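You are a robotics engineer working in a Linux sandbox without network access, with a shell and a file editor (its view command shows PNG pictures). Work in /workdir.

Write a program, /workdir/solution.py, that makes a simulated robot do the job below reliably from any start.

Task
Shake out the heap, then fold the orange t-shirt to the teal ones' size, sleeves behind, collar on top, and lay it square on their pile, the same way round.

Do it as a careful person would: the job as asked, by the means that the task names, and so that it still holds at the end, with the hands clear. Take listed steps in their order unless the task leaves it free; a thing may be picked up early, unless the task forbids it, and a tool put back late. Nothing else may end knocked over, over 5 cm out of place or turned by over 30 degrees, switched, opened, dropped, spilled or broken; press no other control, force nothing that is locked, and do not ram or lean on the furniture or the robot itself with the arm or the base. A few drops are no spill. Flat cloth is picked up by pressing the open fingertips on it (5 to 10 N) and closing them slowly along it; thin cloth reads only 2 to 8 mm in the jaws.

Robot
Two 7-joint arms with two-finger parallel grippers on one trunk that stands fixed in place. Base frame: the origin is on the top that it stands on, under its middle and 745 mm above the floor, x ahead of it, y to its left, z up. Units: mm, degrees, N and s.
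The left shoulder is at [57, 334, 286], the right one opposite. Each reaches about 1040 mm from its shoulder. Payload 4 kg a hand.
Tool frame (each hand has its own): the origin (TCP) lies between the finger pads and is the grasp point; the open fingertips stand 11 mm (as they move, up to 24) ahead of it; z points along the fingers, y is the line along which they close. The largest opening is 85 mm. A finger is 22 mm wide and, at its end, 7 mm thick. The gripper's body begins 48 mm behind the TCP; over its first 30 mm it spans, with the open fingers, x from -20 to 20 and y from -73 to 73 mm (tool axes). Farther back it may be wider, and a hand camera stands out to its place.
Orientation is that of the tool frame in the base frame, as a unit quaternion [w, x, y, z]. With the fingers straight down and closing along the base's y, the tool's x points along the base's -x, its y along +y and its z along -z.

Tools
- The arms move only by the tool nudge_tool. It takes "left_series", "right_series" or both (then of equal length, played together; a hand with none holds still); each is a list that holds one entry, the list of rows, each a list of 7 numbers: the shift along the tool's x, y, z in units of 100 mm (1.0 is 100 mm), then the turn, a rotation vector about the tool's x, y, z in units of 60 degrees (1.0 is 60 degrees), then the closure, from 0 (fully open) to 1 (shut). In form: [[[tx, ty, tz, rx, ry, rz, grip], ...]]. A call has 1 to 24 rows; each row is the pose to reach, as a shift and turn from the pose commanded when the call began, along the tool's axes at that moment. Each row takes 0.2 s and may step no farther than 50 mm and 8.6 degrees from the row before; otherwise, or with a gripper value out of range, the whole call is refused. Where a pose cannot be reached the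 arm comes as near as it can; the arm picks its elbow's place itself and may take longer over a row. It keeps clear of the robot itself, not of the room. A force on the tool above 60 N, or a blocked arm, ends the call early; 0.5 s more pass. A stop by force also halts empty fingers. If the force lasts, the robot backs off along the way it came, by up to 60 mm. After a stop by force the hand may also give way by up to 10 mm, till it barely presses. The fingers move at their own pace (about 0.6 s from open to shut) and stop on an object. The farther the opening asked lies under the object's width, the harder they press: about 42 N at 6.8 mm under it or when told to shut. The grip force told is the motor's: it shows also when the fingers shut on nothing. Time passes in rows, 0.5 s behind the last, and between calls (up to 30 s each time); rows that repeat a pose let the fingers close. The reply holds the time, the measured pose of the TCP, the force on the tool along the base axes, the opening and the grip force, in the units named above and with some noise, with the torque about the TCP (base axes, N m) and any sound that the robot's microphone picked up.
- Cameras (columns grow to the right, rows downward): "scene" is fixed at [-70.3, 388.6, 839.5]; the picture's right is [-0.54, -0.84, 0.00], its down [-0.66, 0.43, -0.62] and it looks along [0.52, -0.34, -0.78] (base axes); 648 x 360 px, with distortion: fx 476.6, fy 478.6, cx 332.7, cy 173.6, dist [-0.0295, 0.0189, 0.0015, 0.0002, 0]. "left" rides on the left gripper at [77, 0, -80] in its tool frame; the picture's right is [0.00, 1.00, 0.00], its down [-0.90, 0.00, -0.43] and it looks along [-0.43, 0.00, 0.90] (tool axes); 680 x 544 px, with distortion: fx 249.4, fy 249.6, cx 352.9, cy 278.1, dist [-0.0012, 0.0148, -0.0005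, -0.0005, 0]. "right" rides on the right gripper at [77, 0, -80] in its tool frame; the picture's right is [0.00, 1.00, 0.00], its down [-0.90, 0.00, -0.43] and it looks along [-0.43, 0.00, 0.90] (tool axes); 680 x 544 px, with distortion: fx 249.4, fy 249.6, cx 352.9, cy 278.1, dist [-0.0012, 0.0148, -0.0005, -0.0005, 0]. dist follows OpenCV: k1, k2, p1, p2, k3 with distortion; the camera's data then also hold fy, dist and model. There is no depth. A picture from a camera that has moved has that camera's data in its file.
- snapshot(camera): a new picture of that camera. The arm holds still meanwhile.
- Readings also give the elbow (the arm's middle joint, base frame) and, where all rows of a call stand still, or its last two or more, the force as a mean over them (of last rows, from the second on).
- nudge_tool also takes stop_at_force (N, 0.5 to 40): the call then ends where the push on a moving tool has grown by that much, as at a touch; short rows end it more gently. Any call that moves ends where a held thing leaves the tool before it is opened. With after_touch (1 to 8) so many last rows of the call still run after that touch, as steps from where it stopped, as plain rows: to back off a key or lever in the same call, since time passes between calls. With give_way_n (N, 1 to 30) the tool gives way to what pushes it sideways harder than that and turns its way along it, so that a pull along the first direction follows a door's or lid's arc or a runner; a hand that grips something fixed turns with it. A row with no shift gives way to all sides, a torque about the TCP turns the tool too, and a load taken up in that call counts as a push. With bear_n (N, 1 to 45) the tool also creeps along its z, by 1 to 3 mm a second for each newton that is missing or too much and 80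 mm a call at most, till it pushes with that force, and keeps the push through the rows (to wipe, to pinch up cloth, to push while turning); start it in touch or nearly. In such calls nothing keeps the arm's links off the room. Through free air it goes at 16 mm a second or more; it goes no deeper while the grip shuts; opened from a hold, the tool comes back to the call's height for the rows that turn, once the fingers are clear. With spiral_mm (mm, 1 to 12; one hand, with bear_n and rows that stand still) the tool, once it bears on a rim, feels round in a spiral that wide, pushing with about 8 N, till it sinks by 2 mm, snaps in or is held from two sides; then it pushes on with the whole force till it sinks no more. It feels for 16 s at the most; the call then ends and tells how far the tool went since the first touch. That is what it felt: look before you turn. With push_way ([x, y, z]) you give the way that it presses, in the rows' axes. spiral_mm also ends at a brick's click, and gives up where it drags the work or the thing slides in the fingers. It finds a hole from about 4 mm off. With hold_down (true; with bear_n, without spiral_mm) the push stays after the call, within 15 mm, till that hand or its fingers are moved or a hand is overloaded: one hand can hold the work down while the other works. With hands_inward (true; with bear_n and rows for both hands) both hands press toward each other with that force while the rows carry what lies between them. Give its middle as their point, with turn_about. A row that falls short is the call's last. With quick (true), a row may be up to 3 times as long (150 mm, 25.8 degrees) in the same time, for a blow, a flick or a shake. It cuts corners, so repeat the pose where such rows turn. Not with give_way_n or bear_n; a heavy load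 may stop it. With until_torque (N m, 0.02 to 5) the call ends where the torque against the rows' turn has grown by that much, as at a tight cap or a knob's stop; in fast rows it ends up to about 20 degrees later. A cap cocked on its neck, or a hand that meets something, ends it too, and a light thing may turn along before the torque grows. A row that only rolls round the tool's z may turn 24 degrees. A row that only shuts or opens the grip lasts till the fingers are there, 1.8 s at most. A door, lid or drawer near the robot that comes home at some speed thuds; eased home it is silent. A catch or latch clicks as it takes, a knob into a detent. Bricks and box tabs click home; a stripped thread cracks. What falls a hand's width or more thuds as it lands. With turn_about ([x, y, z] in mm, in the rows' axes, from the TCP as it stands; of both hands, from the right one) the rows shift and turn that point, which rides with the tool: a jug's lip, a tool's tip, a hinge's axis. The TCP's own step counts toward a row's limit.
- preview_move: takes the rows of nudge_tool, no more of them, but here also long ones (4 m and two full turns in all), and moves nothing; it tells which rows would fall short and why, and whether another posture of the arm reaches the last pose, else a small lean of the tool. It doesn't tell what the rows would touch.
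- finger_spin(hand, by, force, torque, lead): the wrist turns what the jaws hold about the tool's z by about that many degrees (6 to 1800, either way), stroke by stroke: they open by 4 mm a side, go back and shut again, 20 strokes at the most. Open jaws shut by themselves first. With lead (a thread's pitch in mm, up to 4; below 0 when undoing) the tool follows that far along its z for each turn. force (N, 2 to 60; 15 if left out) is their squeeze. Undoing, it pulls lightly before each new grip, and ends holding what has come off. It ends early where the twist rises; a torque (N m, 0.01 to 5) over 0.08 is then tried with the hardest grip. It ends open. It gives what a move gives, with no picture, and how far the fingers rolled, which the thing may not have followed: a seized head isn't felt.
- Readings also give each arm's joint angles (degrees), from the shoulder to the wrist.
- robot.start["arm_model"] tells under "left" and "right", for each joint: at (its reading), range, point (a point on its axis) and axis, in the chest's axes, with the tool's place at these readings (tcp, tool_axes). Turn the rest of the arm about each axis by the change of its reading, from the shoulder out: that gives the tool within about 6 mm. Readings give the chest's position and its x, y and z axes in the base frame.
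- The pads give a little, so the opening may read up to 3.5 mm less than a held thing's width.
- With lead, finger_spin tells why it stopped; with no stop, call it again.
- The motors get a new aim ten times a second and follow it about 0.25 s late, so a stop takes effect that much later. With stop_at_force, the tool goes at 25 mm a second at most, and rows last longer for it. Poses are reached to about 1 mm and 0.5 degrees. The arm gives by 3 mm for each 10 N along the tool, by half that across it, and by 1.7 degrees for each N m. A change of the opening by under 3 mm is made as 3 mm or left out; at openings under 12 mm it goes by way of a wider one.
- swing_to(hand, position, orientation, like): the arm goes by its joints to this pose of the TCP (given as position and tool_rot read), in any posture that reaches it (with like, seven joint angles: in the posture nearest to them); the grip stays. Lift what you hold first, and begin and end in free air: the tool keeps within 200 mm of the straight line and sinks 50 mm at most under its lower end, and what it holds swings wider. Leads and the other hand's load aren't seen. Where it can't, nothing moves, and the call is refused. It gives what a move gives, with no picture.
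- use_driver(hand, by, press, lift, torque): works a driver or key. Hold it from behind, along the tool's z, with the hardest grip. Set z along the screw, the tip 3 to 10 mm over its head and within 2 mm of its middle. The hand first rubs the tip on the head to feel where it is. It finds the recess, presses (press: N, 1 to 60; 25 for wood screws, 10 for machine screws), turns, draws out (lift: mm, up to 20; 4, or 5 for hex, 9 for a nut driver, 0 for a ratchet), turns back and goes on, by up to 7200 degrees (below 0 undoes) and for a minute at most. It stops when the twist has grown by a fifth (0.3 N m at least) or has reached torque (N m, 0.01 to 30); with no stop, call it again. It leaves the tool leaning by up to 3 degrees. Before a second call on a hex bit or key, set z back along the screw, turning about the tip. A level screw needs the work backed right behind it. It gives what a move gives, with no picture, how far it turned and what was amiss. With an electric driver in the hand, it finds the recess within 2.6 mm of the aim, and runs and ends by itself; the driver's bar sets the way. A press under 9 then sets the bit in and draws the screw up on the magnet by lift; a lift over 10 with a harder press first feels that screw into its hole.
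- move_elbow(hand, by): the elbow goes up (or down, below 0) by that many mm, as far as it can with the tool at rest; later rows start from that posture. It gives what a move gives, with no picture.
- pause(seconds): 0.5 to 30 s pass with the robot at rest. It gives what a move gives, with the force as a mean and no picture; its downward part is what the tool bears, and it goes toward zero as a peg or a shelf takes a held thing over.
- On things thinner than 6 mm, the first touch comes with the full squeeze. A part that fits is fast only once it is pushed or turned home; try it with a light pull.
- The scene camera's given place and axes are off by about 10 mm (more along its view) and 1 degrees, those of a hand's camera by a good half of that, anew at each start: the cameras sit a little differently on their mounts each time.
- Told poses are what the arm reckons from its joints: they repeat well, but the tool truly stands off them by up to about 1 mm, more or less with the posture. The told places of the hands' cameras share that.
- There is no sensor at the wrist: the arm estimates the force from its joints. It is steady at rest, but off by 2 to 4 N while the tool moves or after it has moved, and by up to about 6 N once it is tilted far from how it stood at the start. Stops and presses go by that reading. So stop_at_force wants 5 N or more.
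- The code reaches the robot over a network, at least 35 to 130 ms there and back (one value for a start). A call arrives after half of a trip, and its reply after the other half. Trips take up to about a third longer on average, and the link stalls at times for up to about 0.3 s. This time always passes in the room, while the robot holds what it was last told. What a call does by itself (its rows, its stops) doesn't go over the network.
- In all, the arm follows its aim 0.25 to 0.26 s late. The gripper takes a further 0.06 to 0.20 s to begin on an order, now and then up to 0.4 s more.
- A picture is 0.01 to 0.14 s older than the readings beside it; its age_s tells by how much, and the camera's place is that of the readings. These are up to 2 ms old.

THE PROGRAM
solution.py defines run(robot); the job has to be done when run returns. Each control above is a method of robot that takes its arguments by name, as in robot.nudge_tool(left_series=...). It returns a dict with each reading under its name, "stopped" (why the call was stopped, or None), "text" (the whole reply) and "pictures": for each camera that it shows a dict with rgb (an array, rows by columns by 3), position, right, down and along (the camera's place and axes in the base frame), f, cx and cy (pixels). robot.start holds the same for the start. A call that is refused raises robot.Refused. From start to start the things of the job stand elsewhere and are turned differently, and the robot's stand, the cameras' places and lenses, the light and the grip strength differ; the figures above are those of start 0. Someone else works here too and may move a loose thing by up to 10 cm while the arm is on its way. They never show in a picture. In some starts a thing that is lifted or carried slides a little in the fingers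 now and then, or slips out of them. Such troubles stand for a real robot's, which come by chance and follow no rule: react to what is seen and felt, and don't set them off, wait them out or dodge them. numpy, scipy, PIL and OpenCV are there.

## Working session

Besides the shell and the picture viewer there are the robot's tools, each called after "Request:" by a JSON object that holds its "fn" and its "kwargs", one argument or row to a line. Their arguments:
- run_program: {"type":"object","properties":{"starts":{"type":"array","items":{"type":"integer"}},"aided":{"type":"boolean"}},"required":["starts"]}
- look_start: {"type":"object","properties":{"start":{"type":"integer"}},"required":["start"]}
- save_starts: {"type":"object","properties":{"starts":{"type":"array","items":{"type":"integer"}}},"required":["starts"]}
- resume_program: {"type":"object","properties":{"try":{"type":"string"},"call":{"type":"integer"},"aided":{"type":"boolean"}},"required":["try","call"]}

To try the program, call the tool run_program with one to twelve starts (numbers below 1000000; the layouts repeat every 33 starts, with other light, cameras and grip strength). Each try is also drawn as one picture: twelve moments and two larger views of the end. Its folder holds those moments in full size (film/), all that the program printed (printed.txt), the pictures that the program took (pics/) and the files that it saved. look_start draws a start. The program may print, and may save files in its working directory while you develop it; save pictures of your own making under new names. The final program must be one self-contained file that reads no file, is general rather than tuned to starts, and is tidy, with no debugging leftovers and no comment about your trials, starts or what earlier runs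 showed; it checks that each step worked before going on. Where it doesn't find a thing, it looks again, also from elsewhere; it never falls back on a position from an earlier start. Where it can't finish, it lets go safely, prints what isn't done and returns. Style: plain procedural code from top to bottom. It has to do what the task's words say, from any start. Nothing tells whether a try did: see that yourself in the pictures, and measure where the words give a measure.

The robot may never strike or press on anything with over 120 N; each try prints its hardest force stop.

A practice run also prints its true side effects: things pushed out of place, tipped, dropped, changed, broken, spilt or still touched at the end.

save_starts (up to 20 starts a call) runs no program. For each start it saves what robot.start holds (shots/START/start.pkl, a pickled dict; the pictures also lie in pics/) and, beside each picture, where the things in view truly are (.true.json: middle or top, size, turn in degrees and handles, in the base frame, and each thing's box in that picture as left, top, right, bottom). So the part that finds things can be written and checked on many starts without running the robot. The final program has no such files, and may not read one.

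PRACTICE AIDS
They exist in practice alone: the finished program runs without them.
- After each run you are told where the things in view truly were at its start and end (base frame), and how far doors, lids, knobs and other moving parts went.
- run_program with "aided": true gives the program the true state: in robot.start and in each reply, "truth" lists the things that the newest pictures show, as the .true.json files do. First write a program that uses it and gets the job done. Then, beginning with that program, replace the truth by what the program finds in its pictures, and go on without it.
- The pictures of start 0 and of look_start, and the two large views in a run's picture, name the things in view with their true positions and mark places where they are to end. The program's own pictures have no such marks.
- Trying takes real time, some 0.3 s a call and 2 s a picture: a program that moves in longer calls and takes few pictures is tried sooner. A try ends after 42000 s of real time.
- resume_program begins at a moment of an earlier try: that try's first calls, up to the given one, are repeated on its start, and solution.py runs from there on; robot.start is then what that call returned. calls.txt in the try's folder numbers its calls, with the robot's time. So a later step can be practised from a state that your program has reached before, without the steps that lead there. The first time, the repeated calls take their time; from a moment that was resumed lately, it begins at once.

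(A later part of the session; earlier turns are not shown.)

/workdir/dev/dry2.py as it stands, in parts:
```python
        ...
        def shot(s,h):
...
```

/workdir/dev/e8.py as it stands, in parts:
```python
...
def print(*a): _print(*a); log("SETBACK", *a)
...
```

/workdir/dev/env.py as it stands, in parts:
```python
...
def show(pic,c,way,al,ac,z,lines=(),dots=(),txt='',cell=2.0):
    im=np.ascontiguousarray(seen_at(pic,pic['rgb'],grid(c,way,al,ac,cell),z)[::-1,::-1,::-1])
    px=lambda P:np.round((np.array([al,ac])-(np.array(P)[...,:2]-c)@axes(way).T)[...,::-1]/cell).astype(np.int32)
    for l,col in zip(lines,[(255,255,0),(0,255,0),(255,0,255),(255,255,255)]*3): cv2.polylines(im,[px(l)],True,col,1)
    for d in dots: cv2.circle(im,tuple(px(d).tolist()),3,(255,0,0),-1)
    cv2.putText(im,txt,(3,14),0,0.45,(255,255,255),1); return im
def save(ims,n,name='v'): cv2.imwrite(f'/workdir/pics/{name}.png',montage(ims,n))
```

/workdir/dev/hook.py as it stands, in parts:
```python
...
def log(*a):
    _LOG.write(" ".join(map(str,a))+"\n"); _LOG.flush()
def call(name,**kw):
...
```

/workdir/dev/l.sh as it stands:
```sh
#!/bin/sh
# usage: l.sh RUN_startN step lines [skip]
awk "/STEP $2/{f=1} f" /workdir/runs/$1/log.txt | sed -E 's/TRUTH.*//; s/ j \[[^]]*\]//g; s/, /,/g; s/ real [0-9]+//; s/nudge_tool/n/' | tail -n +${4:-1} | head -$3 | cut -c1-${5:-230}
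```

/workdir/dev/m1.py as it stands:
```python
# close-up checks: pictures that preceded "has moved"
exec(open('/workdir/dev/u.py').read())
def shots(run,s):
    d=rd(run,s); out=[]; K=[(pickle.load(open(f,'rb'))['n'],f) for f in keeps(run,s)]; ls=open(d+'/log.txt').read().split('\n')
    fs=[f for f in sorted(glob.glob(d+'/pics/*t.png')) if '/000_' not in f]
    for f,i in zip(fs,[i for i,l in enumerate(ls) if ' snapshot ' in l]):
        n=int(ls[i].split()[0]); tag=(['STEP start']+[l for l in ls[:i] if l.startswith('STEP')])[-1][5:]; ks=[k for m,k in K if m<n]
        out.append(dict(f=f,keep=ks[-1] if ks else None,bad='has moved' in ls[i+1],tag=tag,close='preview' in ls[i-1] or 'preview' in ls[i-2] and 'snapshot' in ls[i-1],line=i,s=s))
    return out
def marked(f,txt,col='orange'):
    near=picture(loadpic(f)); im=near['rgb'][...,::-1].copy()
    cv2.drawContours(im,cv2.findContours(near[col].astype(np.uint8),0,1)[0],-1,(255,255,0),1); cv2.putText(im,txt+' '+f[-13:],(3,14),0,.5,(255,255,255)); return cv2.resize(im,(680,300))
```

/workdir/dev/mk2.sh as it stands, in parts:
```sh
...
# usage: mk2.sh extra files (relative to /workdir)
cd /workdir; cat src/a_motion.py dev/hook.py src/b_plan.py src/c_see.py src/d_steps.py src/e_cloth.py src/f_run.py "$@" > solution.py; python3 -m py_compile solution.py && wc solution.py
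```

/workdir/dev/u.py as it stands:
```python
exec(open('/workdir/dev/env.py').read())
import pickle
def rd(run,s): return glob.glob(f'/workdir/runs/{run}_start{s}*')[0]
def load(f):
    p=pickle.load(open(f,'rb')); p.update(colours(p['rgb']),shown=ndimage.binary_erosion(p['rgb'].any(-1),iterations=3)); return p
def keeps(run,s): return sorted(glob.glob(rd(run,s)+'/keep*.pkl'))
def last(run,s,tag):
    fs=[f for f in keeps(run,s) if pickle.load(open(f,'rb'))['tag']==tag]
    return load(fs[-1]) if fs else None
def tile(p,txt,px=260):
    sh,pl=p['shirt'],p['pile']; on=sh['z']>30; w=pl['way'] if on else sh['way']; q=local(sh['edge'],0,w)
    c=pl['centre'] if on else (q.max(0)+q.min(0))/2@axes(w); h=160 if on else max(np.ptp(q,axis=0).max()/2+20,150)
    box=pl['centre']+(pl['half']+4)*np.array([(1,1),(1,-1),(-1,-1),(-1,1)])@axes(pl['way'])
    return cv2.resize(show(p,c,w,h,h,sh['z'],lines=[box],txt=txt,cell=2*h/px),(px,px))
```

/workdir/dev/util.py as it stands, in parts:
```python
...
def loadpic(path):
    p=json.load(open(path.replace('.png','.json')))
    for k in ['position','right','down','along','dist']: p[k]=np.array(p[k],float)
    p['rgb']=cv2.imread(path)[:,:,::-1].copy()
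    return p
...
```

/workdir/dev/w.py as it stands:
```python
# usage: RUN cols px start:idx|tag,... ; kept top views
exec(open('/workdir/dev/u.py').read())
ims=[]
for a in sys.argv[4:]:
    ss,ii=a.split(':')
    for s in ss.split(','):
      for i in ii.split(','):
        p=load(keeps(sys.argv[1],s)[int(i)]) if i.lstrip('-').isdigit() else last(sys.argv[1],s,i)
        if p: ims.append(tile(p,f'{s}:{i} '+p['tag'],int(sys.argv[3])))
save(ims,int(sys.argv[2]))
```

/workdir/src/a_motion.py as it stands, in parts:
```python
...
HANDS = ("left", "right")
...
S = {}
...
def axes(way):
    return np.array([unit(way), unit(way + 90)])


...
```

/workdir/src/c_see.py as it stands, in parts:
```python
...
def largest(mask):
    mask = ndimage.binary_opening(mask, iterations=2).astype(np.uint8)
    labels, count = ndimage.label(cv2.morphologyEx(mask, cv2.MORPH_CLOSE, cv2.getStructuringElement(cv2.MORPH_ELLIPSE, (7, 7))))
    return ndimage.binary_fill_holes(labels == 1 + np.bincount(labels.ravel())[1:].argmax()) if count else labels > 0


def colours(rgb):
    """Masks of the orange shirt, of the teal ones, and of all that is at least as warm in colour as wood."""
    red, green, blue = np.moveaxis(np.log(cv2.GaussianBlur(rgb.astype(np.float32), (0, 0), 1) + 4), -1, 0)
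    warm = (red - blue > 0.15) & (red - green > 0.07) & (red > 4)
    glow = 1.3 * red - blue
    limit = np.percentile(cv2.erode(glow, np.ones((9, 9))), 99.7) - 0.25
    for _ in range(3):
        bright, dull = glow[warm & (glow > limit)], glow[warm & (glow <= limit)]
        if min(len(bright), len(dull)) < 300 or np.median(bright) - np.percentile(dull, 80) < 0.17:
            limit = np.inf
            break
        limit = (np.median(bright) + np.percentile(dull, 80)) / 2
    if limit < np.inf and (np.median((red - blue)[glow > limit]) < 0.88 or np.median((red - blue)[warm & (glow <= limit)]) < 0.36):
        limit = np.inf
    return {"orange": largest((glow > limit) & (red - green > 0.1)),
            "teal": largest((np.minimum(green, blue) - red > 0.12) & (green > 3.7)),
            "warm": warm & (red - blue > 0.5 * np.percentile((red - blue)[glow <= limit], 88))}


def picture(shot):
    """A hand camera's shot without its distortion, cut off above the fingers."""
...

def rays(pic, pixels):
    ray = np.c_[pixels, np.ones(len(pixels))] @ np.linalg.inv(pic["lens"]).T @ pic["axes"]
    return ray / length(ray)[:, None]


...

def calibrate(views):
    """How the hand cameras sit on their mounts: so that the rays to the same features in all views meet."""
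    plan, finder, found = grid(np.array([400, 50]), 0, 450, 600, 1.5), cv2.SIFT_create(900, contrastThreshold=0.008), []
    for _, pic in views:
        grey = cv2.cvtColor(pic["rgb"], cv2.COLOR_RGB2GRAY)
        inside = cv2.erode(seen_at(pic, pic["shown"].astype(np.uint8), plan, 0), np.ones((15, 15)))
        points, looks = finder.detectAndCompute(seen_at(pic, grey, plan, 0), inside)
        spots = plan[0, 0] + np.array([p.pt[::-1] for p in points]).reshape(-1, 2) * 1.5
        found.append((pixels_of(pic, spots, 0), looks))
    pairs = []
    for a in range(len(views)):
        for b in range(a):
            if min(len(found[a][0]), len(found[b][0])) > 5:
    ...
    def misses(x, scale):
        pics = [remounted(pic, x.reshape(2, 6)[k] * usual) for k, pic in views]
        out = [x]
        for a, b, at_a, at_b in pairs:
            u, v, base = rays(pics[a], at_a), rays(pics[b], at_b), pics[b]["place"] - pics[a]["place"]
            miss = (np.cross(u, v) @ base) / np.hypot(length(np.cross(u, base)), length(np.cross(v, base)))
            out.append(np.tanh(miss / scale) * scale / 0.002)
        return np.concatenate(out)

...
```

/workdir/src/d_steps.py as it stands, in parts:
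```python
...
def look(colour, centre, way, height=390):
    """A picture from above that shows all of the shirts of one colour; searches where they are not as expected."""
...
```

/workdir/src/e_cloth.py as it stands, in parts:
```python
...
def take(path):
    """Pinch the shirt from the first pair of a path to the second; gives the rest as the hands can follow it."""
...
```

View /workdir/pics/v.png

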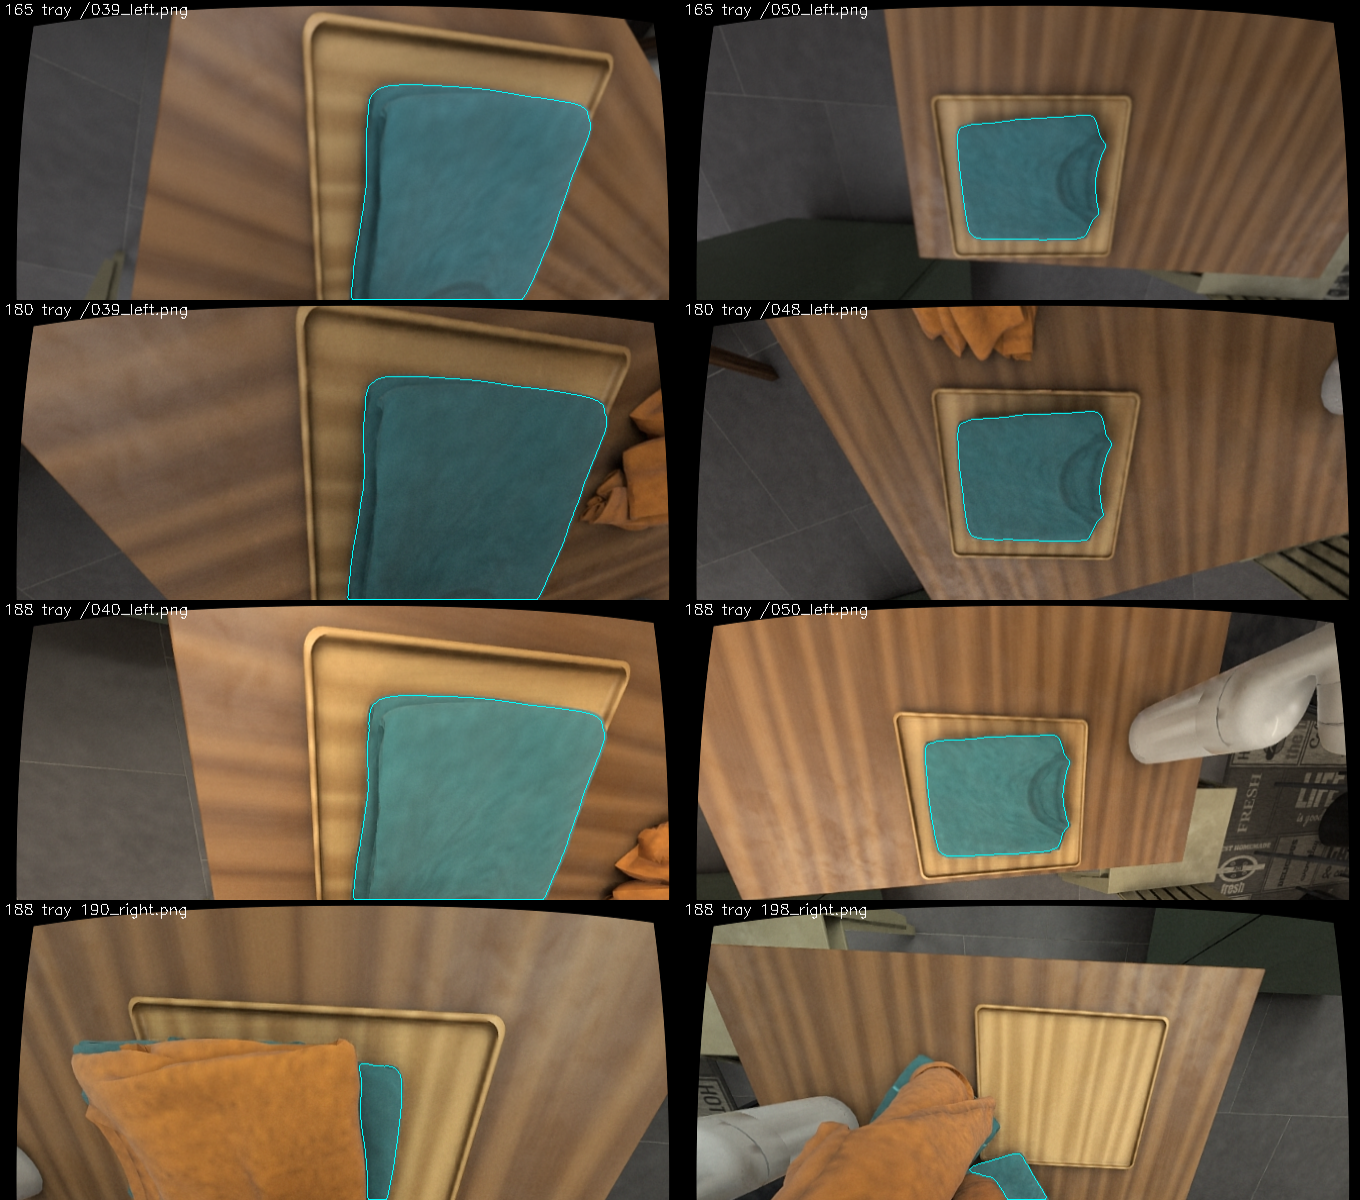

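```bash
cd /workdir && cat > /tmp/a.py <<'E'
exec(open('/workdir/dev/m1.py').read())
ims=[]
for x in shots('014',188)[9:]:
    p=picture(loadpic(x['f']))
    if p['teal'].sum()>800 or x['tag'] in('pile',): ims.append(show(p,np.array([330,130.]),-45,250,270,30,txt=x['tag']+x['f'][-13:-4],cell=2.0))
save(ims[:20],5)
for f in keeps('014',188): p=pickle.load(open(f,'rb')); print(p['tag'],p['pile']['centre'].round(),round(p['pile']['way']))
E
python3 /tmp/a.py; sh dev/l.sh 014_start188 pile 42 | grep -v snapshot | cut -c1-200
```

```text
heap [400.  34.] -38
shake [324. 209.] -44
flat [324. 209.] -44
left [324. 209.] -44
right [324. 209.] -44
half [324. 209.] -44
pile [361. 124.] -43
STEP pile
129 n t=233.9 | [371,-30,310,53,1,-1] g 85.2 F [2,1,0] sw 7 | [490,-331,379,214,0,0] g 85.2 F [1,0,-1] sw 10
130 n t=234.9 | [372,93,319,50,5,-3] g 85.2 F [2,1,0] sw 5 | [490,-330,379,214,0,0] g 85.2 F [1,0,-2] sw 10
131 n t=236.0 | [368,221,328,46,13,-6] g 85.2 F [1,0,1] sw 3 | [491,-330,380,214,0,0] g 85.2 F [0,1,-1] sw 9
133 n t=237.2 | [379,190,329,46,12,-6] g 85.2 F [2,-1,0] sw 4 | [491,-330,380,214,0,0] g 85.2 F [0,1,-1] sw 9
134 n t=238.2 | [383,164,329,46,9,-5] g 85.2 F [2,3,0] sw 4 | [489,-330,380,214,0,0] g 85.2 F [1,0,0] sw 10
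135 n t=239.2 | [380,143,330,46,7,-4] g 85.2 F [1,1,0] sw 4 | [489,-330,380,214,0,0] g 85.2 F [1,0,0] sw 10
137 n t=241.9 | [358,74,254,110,4,-3] g 73.2 F [2,1,-1] sw 15 | [418,-282,287,222,8,1] g 73.2 F [0,0,-1] sw 9
138 swing_to t=244.5 | [358,73,255,110,4,-3] g 73.2 F [2,0,0] sw 1 | [418,-282,288,222,8,1] g 73.2 F [1,0,-1] sw 9
139 n t=246.1 | [338,27,178,175,2,0] g 62.5 F [2,1,0] sw 23 | [337,-258,196,231,12,3] g 61.2 F [2,0,1] sw 9
140 swing_to t=249.1 | [339,27,179,175,2,-1] g 62.5 F [2,0,0] sw 1 | [337,-258,196,231,12,3] g 61.2 F [1,0,1] sw 9
141 swing_to t=251.1 | [339,27,179,175,2,-1] g 62.5 F [3,0,0] sw 1 | [338,-258,195,231,12,3] g 61.2 F [1,-1,0] sw 1
142 n t=253.3 | [318,-59,103,238,3,9] g 50.5 F [1,1,-1] sw 14 | [229,-196,103,239,2,0] g 49.5 F [1,0,-2] sw 3
143 swing_to t=255.3 | [318,-60,103,238,3,9] g 50.5 F [3,1,0] sw 1 | [229,-196,103,239,2,0] g 49.5 F [1,0,-2] sw 3
144 preview_move every row is in reach
147 n t=259.1 | [313,-66,7,242,8,15] g 6.8 F [2,1,3] sw 8 | [232,-192,8,245,3,7] g 8.5 F [4,-2,12] sw 2
148 n t=264.0 | [292,291,258,233,20,-3] g 6.8 F [1,0,0] sw 2 | [187,181,259,235,-1,6] g 8.0 F [1,-1,0] sw 5
149 n t=266.4 | [475,121,56,234,25,-19] g 7.2 F [-1,1,5] sw 9 | [371,12,58,235,11,-10] g 8.0 F [-3,1,6] sw 8
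150 n t=268.1 | [475,122,58,234,24,-19] g 30.0 F [2,-2,1] sw 8 | [371,12,59,235,11,-10] g 30.0 F [0,0,-1] sw 8
151 n t=269.6 | [493,104,169,233,22,-19] g 30.0 F [3,0,0] sw 8 | [387,-5,169,235,9,-9] g 30.0 F [0,1,1] sw 6
152 n t=270.7 | [526,202,239,239,16,-9] g 48.0 F [1,0,1] sw 8 | [334,-18,214,232,3,-3] g 48.0 F [0,1,-1] sw 4
153 n t=271.7 | [517,244,309,245,8,-4] g 67.2 F [2,0,-1] sw 8 | [323,26,256,230,1,-1] g 67.2 F [0,-2,0] sw 5
154 n t=272.7 | [484,256,380,251,0,0] g 85.2 F [2,1,0] sw 5 | [335,100,301,228,0,0] g 85.2 F [0,0,0] sw 6
REP pile t 273 cov 1.09 tall 230 [187.0,193.0,198.0,196.0,185.0] beyond [[4.0,0.0],[-10.0,14.0]] 2.9 True True
STEP tray
REP tray [361. 124.] to [400.  34.]
156 n t=274.3 | [504,292,414,250,0,0] g 85.2 F [2,0,-1] sw 7 | [355,43,235,227,2,-2] g 65.2 F [0,2,-2] sw 5
157 n t=275.3 | [497,294,447,251,-2,0] g 85.2 F [2,0,-1] sw 7 | [401,21,170,227,5,-4] g 44.5 F [1,0,0] sw 5
158 n t=276.4 | [485,255,480,251,-6,0] g 85.2 F [3,1,0] sw 5 | [452,40,105,227,8,-6] g 24.5 F [-1,0,0] sw 7
159 preview_move every row is in reach
161 n t=279.2 | [484,255,379,250,-2,0] g 85.2 F [2,1,-1] sw 4 | [450,40,6,227,9,-7] g 0.0 F [1,-1,1] sw 8 !! ['heard: thud']
SETBACK slide_tray: a hand holds nothing.
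162 n t=280.2 | [484,255,383,250,-2,0] g 85.2 F [2,1,-1] sw 4 | [450,40,9,227,9,-7] g 30.0 F [0,2,-1] sw 8
163 n t=282.1 | [483,255,385,250,-2,0] g 85.2 F [1,0,-1] sw 5 | [468,26,123,227,9,-7] g 30.0 F [1,0,0] sw 8
164 n t=283.3 | [493,307,383,254,-1,0] g 85.2 F [2,0,-1] sw 6 | [419,25,192,227,3,-2] g 48.8 F [1,0,-2] sw 5
165 n t=285.1 | [495,324,382,257,0,0] g 85.2 F [2,0,0] sw 6 | [376,57,261,227,1,-1] g 66.8 F [0,-1,-1] sw 5
```

View /workdir/pics/v.png

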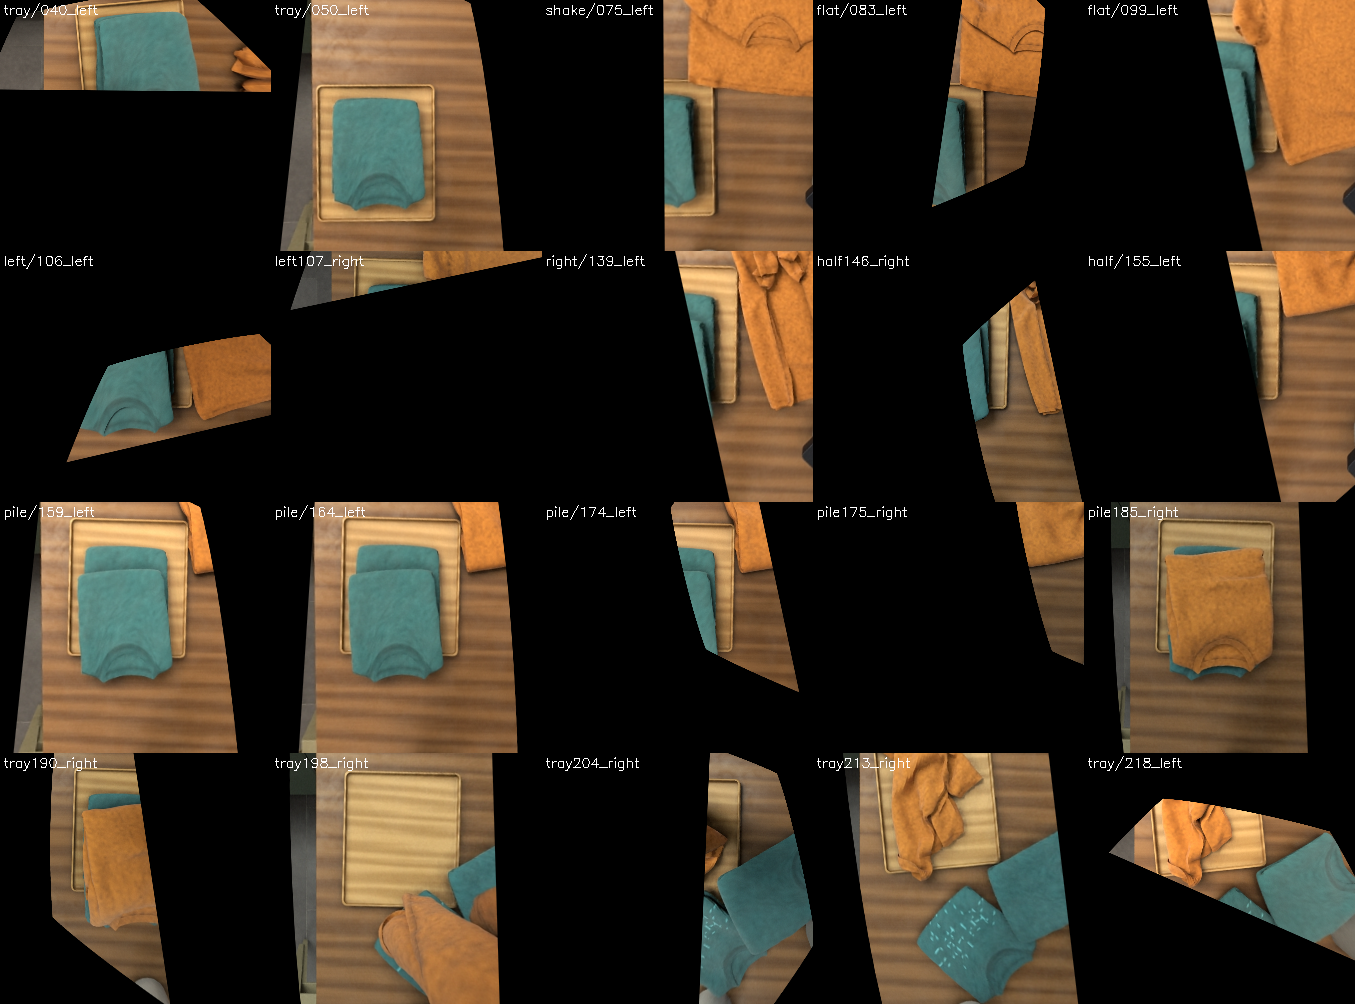

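```bash
cd /workdir
sh dev/l.sh 014_start188 flat 16 | grep -v snapshot | tail -7 | cut -c1-200; cat > dev/m2.py <<'E'
# all pictures of a run that show the pile, on one plan
exec(open('/workdir/dev/m1.py').read())
ims=[]; run,s=sys.argv[1:3]; pl=pickle.load(open(keeps(run,s)[1],'rb'))['pile']
for x in shots(run,s)[9:]:
    p=picture(loadpic(x['f']))
    if p['teal'].sum()>2500: ims.append(show(p,pl['centre'],pl['way'],200,220,30,txt=x['tag']+x['f'][-13:-4],cell=2.0,lines=[pl['centre']+pl['edge']@axes(pl['way'])]))
save(ims[:18],6)
E
python3 dev/m2.py 014 165
```

```text
69 n t=136.3 | [566,-173,445,58,-33,9] g 2.8 F [3,2,-2] sw 23 | [427,-395,445,238,1,0] g 2.8 F [2,1,-3] sw 6
70 n t=141.9 | [177,70,16,59,-11,0] g 2.8 F [3,1,0] sw 12 | [38,-151,15,236,-19,9] g 2.8 F [1,0,1] sw 11
71 n t=142.8 | [177,70,18,59,-11,0] g 30.0 F [2,1,1] sw 12 | [38,-152,18,236,-19,9] g 29.5 F [2,-1,0] sw 11
72 n t=144.4 | [158,85,130,59,-8,-6] g 30.0 F [2,1,0] sw 10 | [14,-142,129,237,-20,8] g 29.5 F [3,0,-1] sw 7
73 n t=146.0 | [221,43,216,59,2,-9] g 48.5 F [2,1,0] sw 13 | [189,-219,213,203,-6,11] g 48.5 F [-1,1,-1] sw 29
74 swing_to t=148.7 | [221,43,216,59,2,-9] g 48.5 F [2,1,0] sw 1 | [189,-218,212,203,-7,11] g 48.5 F [1,0,0] sw 28
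75 swing_to t=152.7 | [220,43,216,59,2,-9] g 48.5 F [2,1,0] sw 1 | [190,-218,212,203,-7,11] g 48.5 F [2,-1,1] sw 1
```

View /workdir/pics/v.png

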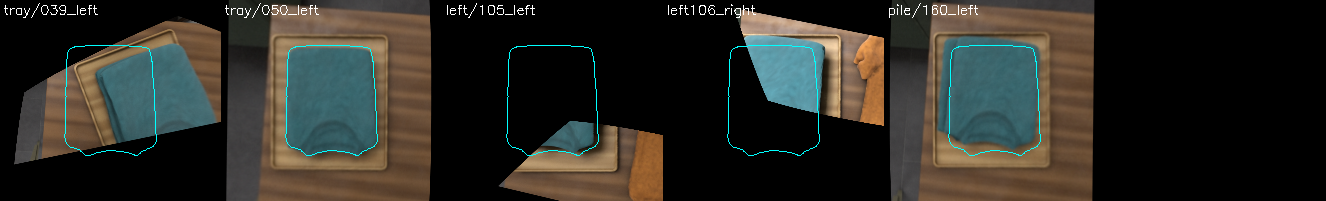

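```bash
cd /workdir && sh dev/l.sh 014_start188 flat 10 | grep -v snapshot | tail -3 | cut -c1-200; sh dev/l.sh 014_start165 shake 50 | grep -vE "snapshot|preview|swing" | cut -c1-150 | sed -n '7,24p'; python3 dev/w.py 014 6 220 165,167,168,170,172,176,180,182,187,188,190:shake  165,167,168,170,172,176,180,182,187,188,190:flat
```

```text
65 preview_move every row is in reach
68 n t=132.0 | [373,38,5,37,-2,-3] g 6.8 F [4,0,13] sw 10 | [162,-119,2,217,4,3] g 6.0 F [2,-3,9] sw 2
69 n t=136.3 | [566,-173,445,58,-33,9] g 2.8 F [3,2,-2] sw 23 | [427,-395,445,238,1,0] g 2.8 F [2,1,-3] sw 6
52 n t=95.7 | [484,191,351,63,2,-3] g 6.5 F [-1,3,-1] sw 5 | [298,-190,352,64,18,8] g 3.6 F [2,0,-2] sw 7 !! ["stopped in row 10 (left hand): the forc
54 n t=100.4 | [476,176,320,64,0,0] g 6.5 F [0,2,1] sw 3 | [304,-176,320,64,12,7] g 3.6 F [1,1,-1] sw 4
56 n t=103.0 | [403,307,295,28,8,-1] g 6.5 F [-1,1,1] sw 1 | [50,119,295,70,36,-22] g 3.2 F [2,0,-2] sw 3
57 n t=106.8 | [527,49,55,28,1,0] g 6.5 F [0,0,3] sw 3 | [193,-127,55,31,13,-11] g 3.2 F [0,1,-1] sw 10
58 n t=108.6 | [527,49,58,28,1,0] g 30.4 F [0,2,2] sw 3 | [193,-128,57,31,13,-11] g 30.4 F [1,0,-1] sw 10
59 n t=110.2 | [542,47,176,28,1,0] g 30.4 F [0,3,1] sw 3 | [189,-143,175,36,25,-15] g 30.4 F [1,1,-2] sw 7
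60 n t=111.5 | [477,50,247,28,1,0] g 48.5 F [2,2,3] sw 2 | [296,-162,243,51,21,-4] g 48.5 F [0,1,-1] sw 9
62 n t=115.0 | [414,80,319,28,1,-1] g 66.9 F [0,1,3] sw 1 | [379,-204,312,65,13,0] g 67.3 F [-1,1,-2] sw 0
63 n t=116.0 | [340,49,390,28,3,-3] g 85.1 F [0,3,2] sw 0 | [464,-184,380,80,2,1] g 85.1 F [1,0,0] sw 1
REP shake t 116 cov 2.50 hem 299 edge -9
STEP flat
65 n t=119.1 | [375,156,294,24,7,-5] g 72.0 F [0,3,1] sw 1 | [369,-119,287,120,4,3] g 72.0 F [1,0,0] sw 4
66 n t=120.6 | [424,212,196,22,3,-1] g 58.7 F [0,2,3] sw 2 | [229,2,193,159,2,2] g 58.0 F [0,0,-1] sw 10
68 n t=124.1 | [411,236,99,19,0,-1] g 44.8 F [0,1,2] sw 2 | [156,152,99,198,-1,0] g 44.8 F [1,-1,-1] sw 7
72 n t=128.3 | [414,237,5,19,-2,-3] g 24.9 F [-3,5,16] sw 4 | [156,151,2,199,-5,-2] g 4.4 F [1,-1,4] sw 5
73 n t=133.1 | [563,-95,445,38,-23,8] g 4.0 F [-1,2,3] sw 9 | [349,-262,445,219,0,8] g 4.4 F [0,0,-2] sw 1
74 n t=137.3 | [279,268,15,39,0,-15] g 4.0 F [1,0,0] sw 11 | [66,100,14,219,-10,18] g 4.4 F [0,0,-1] sw 9
75 n t=138.3 | [279,268,18,39,0,-15] g 30.0 F [0,0,0] sw 11 | [66,101,18,219,-10,18] g 30.4 F [-1,0,-2] sw 9
```

View /workdir/pics/v.png

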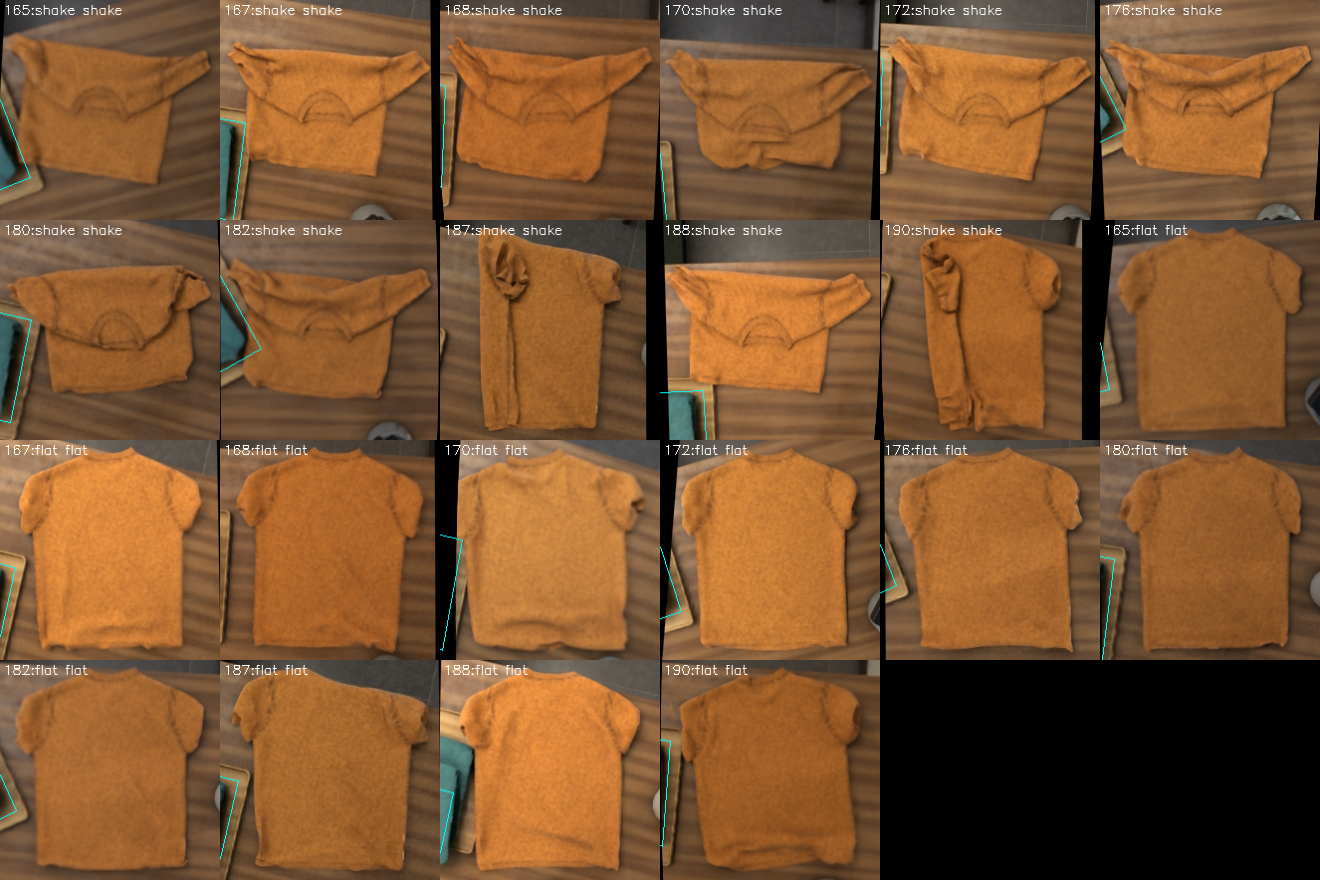

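```bash
cd /workdir
sh dev/l.sh 014_start170 pile 90 | grep -vE "snapshot|preview|swing" | grep -B5 -A1 "holds nothing" | cut -c1-190; python3 dev/w.py 014 4 300 170:-12,-11,-10,-9,-8,-7,-6,-5
```

```text
292 n t=425.6 | [483,279,82,237,0,-1] g 50.0 F [1,0,0] sw 4 | [412,166,142,237,-10,-18] g 50.0 F [2,0,2] sw 2
293 n t=427.9 | [483,279,52,237,0,-1] g 50.5 F [1,2,4] sw 4 | [412,166,142,237,-10,-18] g 50.0 F [2,0,2] sw 2 !! ["stopped in row 9 (left hand): the force on the tool changed by as much as w
295 n t=429.1 | [483,279,52,237,0,-1] g 50.5 F [1,2,4] sw 4 | [414,169,82,236,-12,-18] g 50.0 F [3,0,2] sw 1
296 n t=431.6 | [483,279,52,237,0,-1] g 50.0 F [0,0,2] sw 4 | [414,169,49,236,-12,-18] g 50.5 F [3,0,2] sw 1 !! ["stopped in row 9 (right hand): the force on the tool changed by as much as w
297 n t=434.5 | [484,278,54,238,-1,-1] g 6.8 F [0,4,7] sw 4 | [413,167,51,236,-13,-18] g 0.0 F [2,1,0] sw 1
SETBACK lay_on_pile: a hand holds nothing.
298 n t=435.5 | [484,278,54,238,-1,-1] g 29.7 F [3,1,0] sw 4 | [413,166,54,236,-13,-18] g 30.0 F [2,0,0] sw 1
--
313 n t=451.9 | [486,283,82,236,-4,-5] g 50.5 F [2,1,0] sw 6 | [403,160,142,236,-10,-10] g 49.7 F [2,1,-1] sw 1
314 n t=454.2 | [486,284,53,236,-3,-5] g 50.5 F [-1,2,3] sw 6 | [403,159,142,236,-10,-10] g 49.7 F [2,1,-1] sw 1 !! ["stopped in row 8 (left hand): the force on the tool changed by as much a
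316 n t=455.5 | [486,284,53,236,-3,-5] g 50.5 F [-1,2,3] sw 6 | [406,163,83,235,-12,-16] g 49.7 F [4,0,-1] sw 1
317 n t=457.7 | [485,284,53,236,-3,-5] g 50.5 F [0,2,1] sw 6 | [406,163,54,235,-12,-16] g 50.0 F [3,0,3] sw 1 !! ["stopped in row 8 (right hand): the force on the tool changed by as much as 
318 n t=461.1 | [486,283,55,236,-4,-5] g 7.3 F [-2,3,7] sw 6 | [405,162,56,235,-12,-16] g 0.0 F [2,0,1] sw 1
SETBACK lay_on_pile: a hand holds nothing.
319 n t=462.9 | [485,281,55,236,-4,-5] g 30.0 F [2,2,1] sw 6 | [405,162,59,235,-12,-16] g 30.0 F [3,0,0] sw 1
--
331 n t=475.6 | [366,383,53,234,-5,-6] g 45.1 F [0,1,4] sw 5 | [259,237,140,234,-2,-4] g 44.8 F [1,0,0] sw 1 !! ["stopped in row 8 (left hand): the force on the tool changed by as much as wa
333 n t=476.8 | [366,383,53,234,-5,-6] g 45.1 F [0,0,4] sw 5 | [258,236,80,234,-6,-8] g 44.8 F [1,1,0] sw 1
334 n t=479.4 | [366,383,54,234,-5,-6] g 45.1 F [0,1,3] sw 5 | [259,237,48,234,-6,-8] g 45.1 F [2,0,3] sw 1 !! ["stopped in row 10 (right hand): the force on the tool changed by as much as w
335 n t=482.8 | [365,383,54,233,-5,-6] g 1.1 F [3,3,2] sw 5 | [257,235,50,233,-5,-8] g 6.8 F [1,-1,3] sw 0
336 n t=487.1 | [178,232,434,223,0,-6] g 0.0 F [-2,-1,2] sw 10 | [46,109,436,223,-2,-1] g 6.5 F [2,2,-1] sw 4
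SETBACK straighten: a hand holds nothing.
338 n t=491.6 | [426,77,70,243,2,-2] g 0.0 F [2,0,0] sw 9 | [342,-86,70,243,-1,1] g 6.5 F [2,2,0] sw 4
```

View /workdir/pics/v.png

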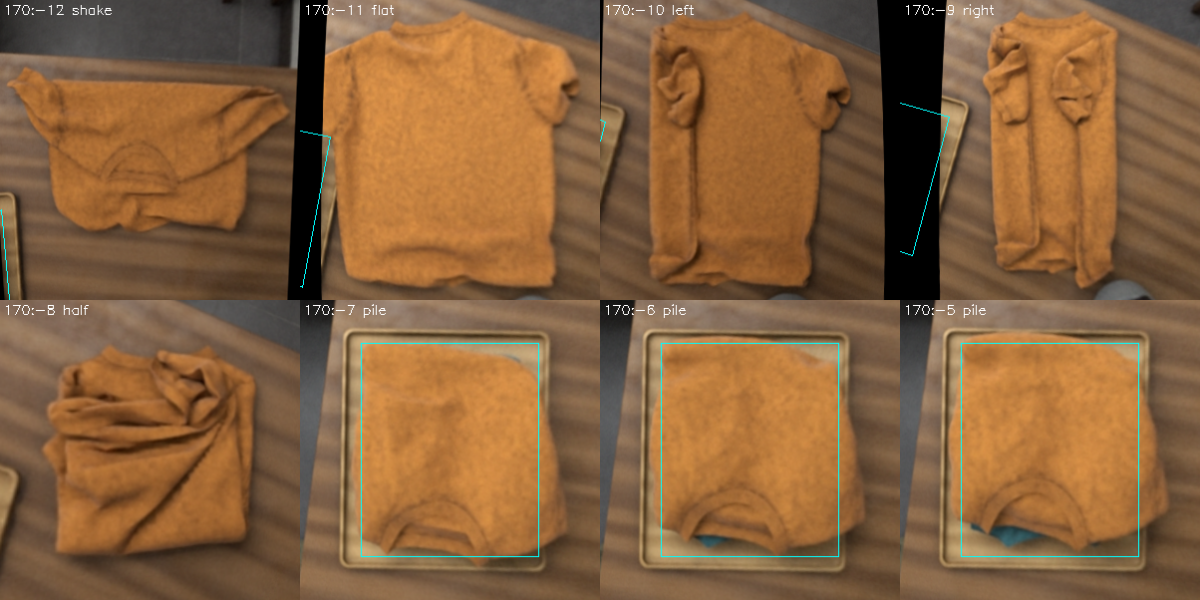

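```bash
cd /workdir
for s in 165 167 168 170 172 176 180 182 188; do sh dev/l.sh 014_start$s half 30 | grep -A4 -m1 preview | grep " n " | sed -E 's/ sw [0-9]+//g; s/t=[0-9.]+ //' | cut -c1-140 | sed "s/^/$s /"; done; python3 dev/w.py 014 6 220 165,167,168,172,176,180,182,188,170:right,half
```

```text
165 120 n | [220,246,6,198,17,4] g 6.5 F [1,1,17] | [115,162,3,398,-8,-6] g 4.0 F [0,-1,2]
165 121 n | [441,-41,31,198,18,-22] g 6.1 F [1,2,1] | [334,-120,32,390,-11,-9] g 4.0 F [1,1,1]
167 127 n | [157,65,2,255,2,5] g 5.2 F [1,0,6] | [82,-55,4,262,4,-4] g 3.6 F [1,1,14]
167 128 n | [463,-124,33,254,11,-12] g 4.8 F [0,0,0] | [387,-246,30,264,10,-10] g 3.6 F [-1,0,0]
168 124 n | [197,103,4,215,9,7] g 4.3 F [1,-2,10] | [95,3,7,188,25,2] g 6.7 F [2,-5,11]
168 125 n | [466,-173,31,214,3,-10] g 4.3 F [-2,1,1] | [363,-270,32,188,19,-15] g 6.5 F [0,-1,-2]
170 252 n | [149,133,6,80,-2,-9] g 5.9 F [3,0,16] | [85,9,11,133,25,-24] g 3.2 F [4,3,20]
170 253 n | [426,25,32,69,2,-1] g 4.3 F [0,1,-1] | [384,-111,32,133,28,-13] g 3.2 F [0,3,2]
172 117 n | [252,224,5,199,9,2] g 4.0 F [1,2,12] | [138,156,4,209,-12,-7] g 4.4 F [2,-2,6]
172 118 n | [438,-105,33,198,14,-2] g 4.0 F [0,0,1] | [320,-165,28,208,-2,-17] g 2.4 F [1,-1,1]
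176 117 n | [209,11,4,233,4,5] g 7.1 F [1,-1,8] | [110,-63,4,247,-2,-2] g 6.7 F [2,-1,11]
176 118 n | [441,-209,33,231,5,-5] g 7.1 F [-1,1,0] | [365,-309,30,226,20,-22] g 6.1 F [-2,0,-2]
180 134 n | [150,0,6,233,12,17] g 3.6 F [2,0,10] | [72,-110,5,219,7,6] g 7.6 F [3,-1,14]
180 135 n | [442,-214,32,232,6,-4] g 3.6 F [1,0,1] | [360,-323,33,219,18,-15] g 3.6 F [0,1,0]
182 105 n | [90,-90,4,47,-11,-11] g 4.1 F [-1,0,1] | [169,13,4,228,-4,-4] g 5.3 F [0,-1,8]
182 106 n | [347,-322,33,47,-13,-3] g 4.1 F [0,0,-2] | [442,-230,32,228,11,-11] g 4.8 F [0,0,0]
188 121 n | [76,-83,5,51,-11,-13] g 4.8 F [4,0,6] | [144,36,4,237,-1,-2] g 3.5 F [0,1,8]
188 122 n | [353,-262,33,51,-7,-10] g 4.5 F [1,1,-1] | [431,-153,31,237,19,-9] g 3.5 F [1,0,-1]
```

View /workdir/pics/v.png

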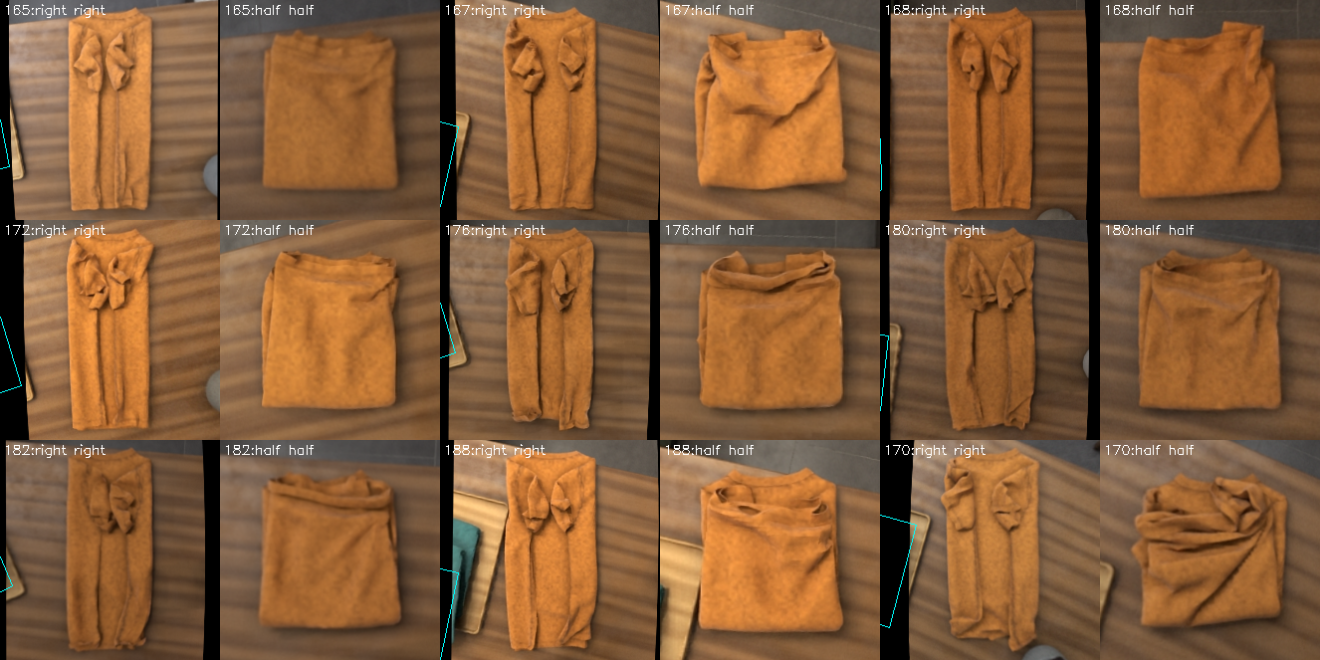

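```bash
cd /workdir && python3 - <<'E'
s=open('src/c_see.py').read()
a=s.index('def colours(rgb):'); b=s.index('def rays(pic')
s=s[:a]+'''def picture(k, shot):
    """A shot of hand k's camera without its distortion, cut off above the fingers, with its colours told apart."""
    lens = np.array([[shot["f"], 0, shot["cx"]], [0, shot.get("fy", shot["f"]), shot["cy"]], [0, 0, 1]], float)
    rgb = cv2.undistort(np.maximum(shot["rgb"], 1), lens, np.array(shot.get("dist", [0] * 5), float))
    rgb = rgb[:int(shot["cy"] + 0.1 * shot["f"])]
    return {"hand": k, "rgb": rgb, "shown": ndimage.binary_erosion(rgb.any(-1), iterations=3), **colours(rgb), "lens": lens,
            "place": np.array(shot["position"], float), "axes": np.array([shot[a] for a in ("right", "down", "along")], float)}


def colours(rgb):
    """How orange and how green each pixel is, and masks of the teal shirts and of all that is as warm as wood."""
    red, green, blue = np.moveaxis(np.log(cv2.GaussianBlur(rgb.astype(np.float32), (0, 0), 1) + 4), -1, 0)
    warm = (red - blue > 0.15) & (red - green > 0.07) & (red > 4)
    return {"tint": np.stack([1.3 * red - blue, green - (red + blue) / 2, red - blue], -1), "warm": warm,
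            "teal": largest((np.minimum(green, blue) - red > 0.12) & (green > 3.7))}


def wood_tints(pics):
    """The table's tint as each hand's camera sees it."""
    return [np.median(np.concatenate([p["tint"][p["warm"]] for p in pics if p["hand"] == k]), axis=0) for k in (0, 1)]


def remounted(pic, mount):
    """The picture with its camera shifted and turned a little."""
    return dict(pic, place=pic["place"] + mount[:3] @ pic["axes"],
                axes=Rot.from_rotvec(mount[3:], degrees=True).as_matrix() @ pic["axes"])


def calibrated(pic):
    """The picture with its camera set right, and with masks of the orange shirt, of all wood, and of the tray's."""
    wood = S["wood"][pic["hand"]]
    glow, green, warmth = np.moveaxis(pic["tint"] - wood, -1, 0)
    wooden = pic["warm"] & (warmth > -0.42 * wood[2])
    return dict(remounted(pic, S["mounts"][pic["hand"]]), orange=largest(wooden & (glow > 0.26)), wood=wooden,
                tray=wooden & (green > 0.06))


def snapshot(k):
    return calibrated(picture(k, call("snapshot", camera=HANDS[k])["pictures"][HANDS[k]]))


'''+s[b:]
s=s.replace('''def calibrate(views):
    """How the hand cameras sit on their mounts: so that the rays to the same features in all views meet."""''','''def find_mounts(views):
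    """How the hand cameras sit on their mounts: so that the rays to the same features in all views meet."""''')
s=s.replace('    for _, pic in views:\n        grey','    for pic in views:\n        grey').replace('x.reshape(2, 6)[k] * usual) for k, pic in views]','x.reshape(2, 6)[pic["hand"]] * usual) for pic in views]')
open('src/c_see.py','w').write(s)
s=open('dev/u.py').read()
s=s.replace("def load(f):","""_C={}
def raw(f): return picture(int('right' in f.split('/')[-1]),loadpic(f))
def cams(d,mounts=False):
    if (d,mounts) not in _C:
        v=[raw(f) for f in sorted(glob.glob(d+'/pics/*t.png'))[:9]]; _C[d,mounts]=dict(wood=wood_tints(v[:8]),mounts=find_mounts(v) if mounts else np.zeros((2,6)))
    S.update(_C[d,mounts])
def load(f):""")
open('dev/u.py','w').write(s)
s=open('dev/m1.py').read().replace("picture(loadpic(f))","(cams(f.split('/pics')[0]),calibrated(raw(f)))[1]"); open('dev/m1.py','w').write(s)
s=open('dev/m2.py').read().replace("picture(loadpic(x['f']))","raw(x['f'])"); open('dev/m2.py','w').write(s)
E
cat > /tmp/a.py <<'E'
exec(open('/workdir/dev/m1.py').read())
ims=[]
for s in [165, 167, 168, 170, 172, 176, 180, 187, 188, 190]:
    cams(rd('014',s)); X=shots('014',s); print(s,np.round(S['wood'],2).tolist())
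    bad=[x for x in X if x['bad']]
    for x in (X[6],(bad or [x for x in X if x['tag']=='shake' and x['close']][1:])[0],[x for x in X if x['tag'] in('pile','right')][-1]):
        p=calibrated(raw(x['f'])); im=p['rgb'][...,::-1].copy(); im[p['tray']&~p['orange']]=(0,255,0); im[~p['wood']]//=3
        cv2.drawContours(im,cv2.findContours(p['orange'].astype(np.uint8),0,1)[0],-1,(255,255,0),2); ims.append(cv2.resize(im,(272,120),interpolation=cv2.INTER_AREA))
save(ims,6)
E
python3 /tmp/a.py
```

```text
165 [[2.0, 0.019999999552965164, 0.6000000238418579], [2.0199999809265137, 0.009999999776482582, 0.5299999713897705]]
167 [[2.190000057220459, 0.03999999910593033, 0.7200000286102295], [2.130000114440918, 0.05999999865889549, 0.6600000262260437]]
168 [[2.2300000190734863, 0.029999999329447746, 0.7900000214576721], [2.1500000953674316, 0.03999999910593033, 0.7099999785423279]]
170 [[2.049999952316284, 0.029999999329447746, 0.6200000047683716], [2.0199999809265137, 0.029999999329447746, 0.5699999928474426]]
172 [[2.200000047683716, 0.03999999910593033, 0.7099999785423279], [2.140000104904175, 0.029999999329447746, 0.6700000166893005]]
176 [[2.119999885559082, 0.03999999910593033, 0.6700000166893005], [2.0799999237060547, 0.05000000074505806, 0.6399999856948853]]
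180 [[2.0299999713897705, 0.019999999552965164, 0.6399999856948853], [2.0799999237060547, 0.029999999329447746, 0.6800000071525574]]
187 [[2.119999885559082, 0.03999999910593033, 0.699999988079071], [1.7699999809265137, 0.019999999552965164, 0.3499999940395355]]
188 [[2.190000057220459, 0.029999999329447746, 0.699999988079071], [2.069999933242798, 0.05000000074505806, 0.6299999952316284]]
190 [[2.200000047683716, 0.05000000074505806, 0.800000011920929], [2.2300000190734863, 0.029999999329447746, 0.7599999904632568]]
```

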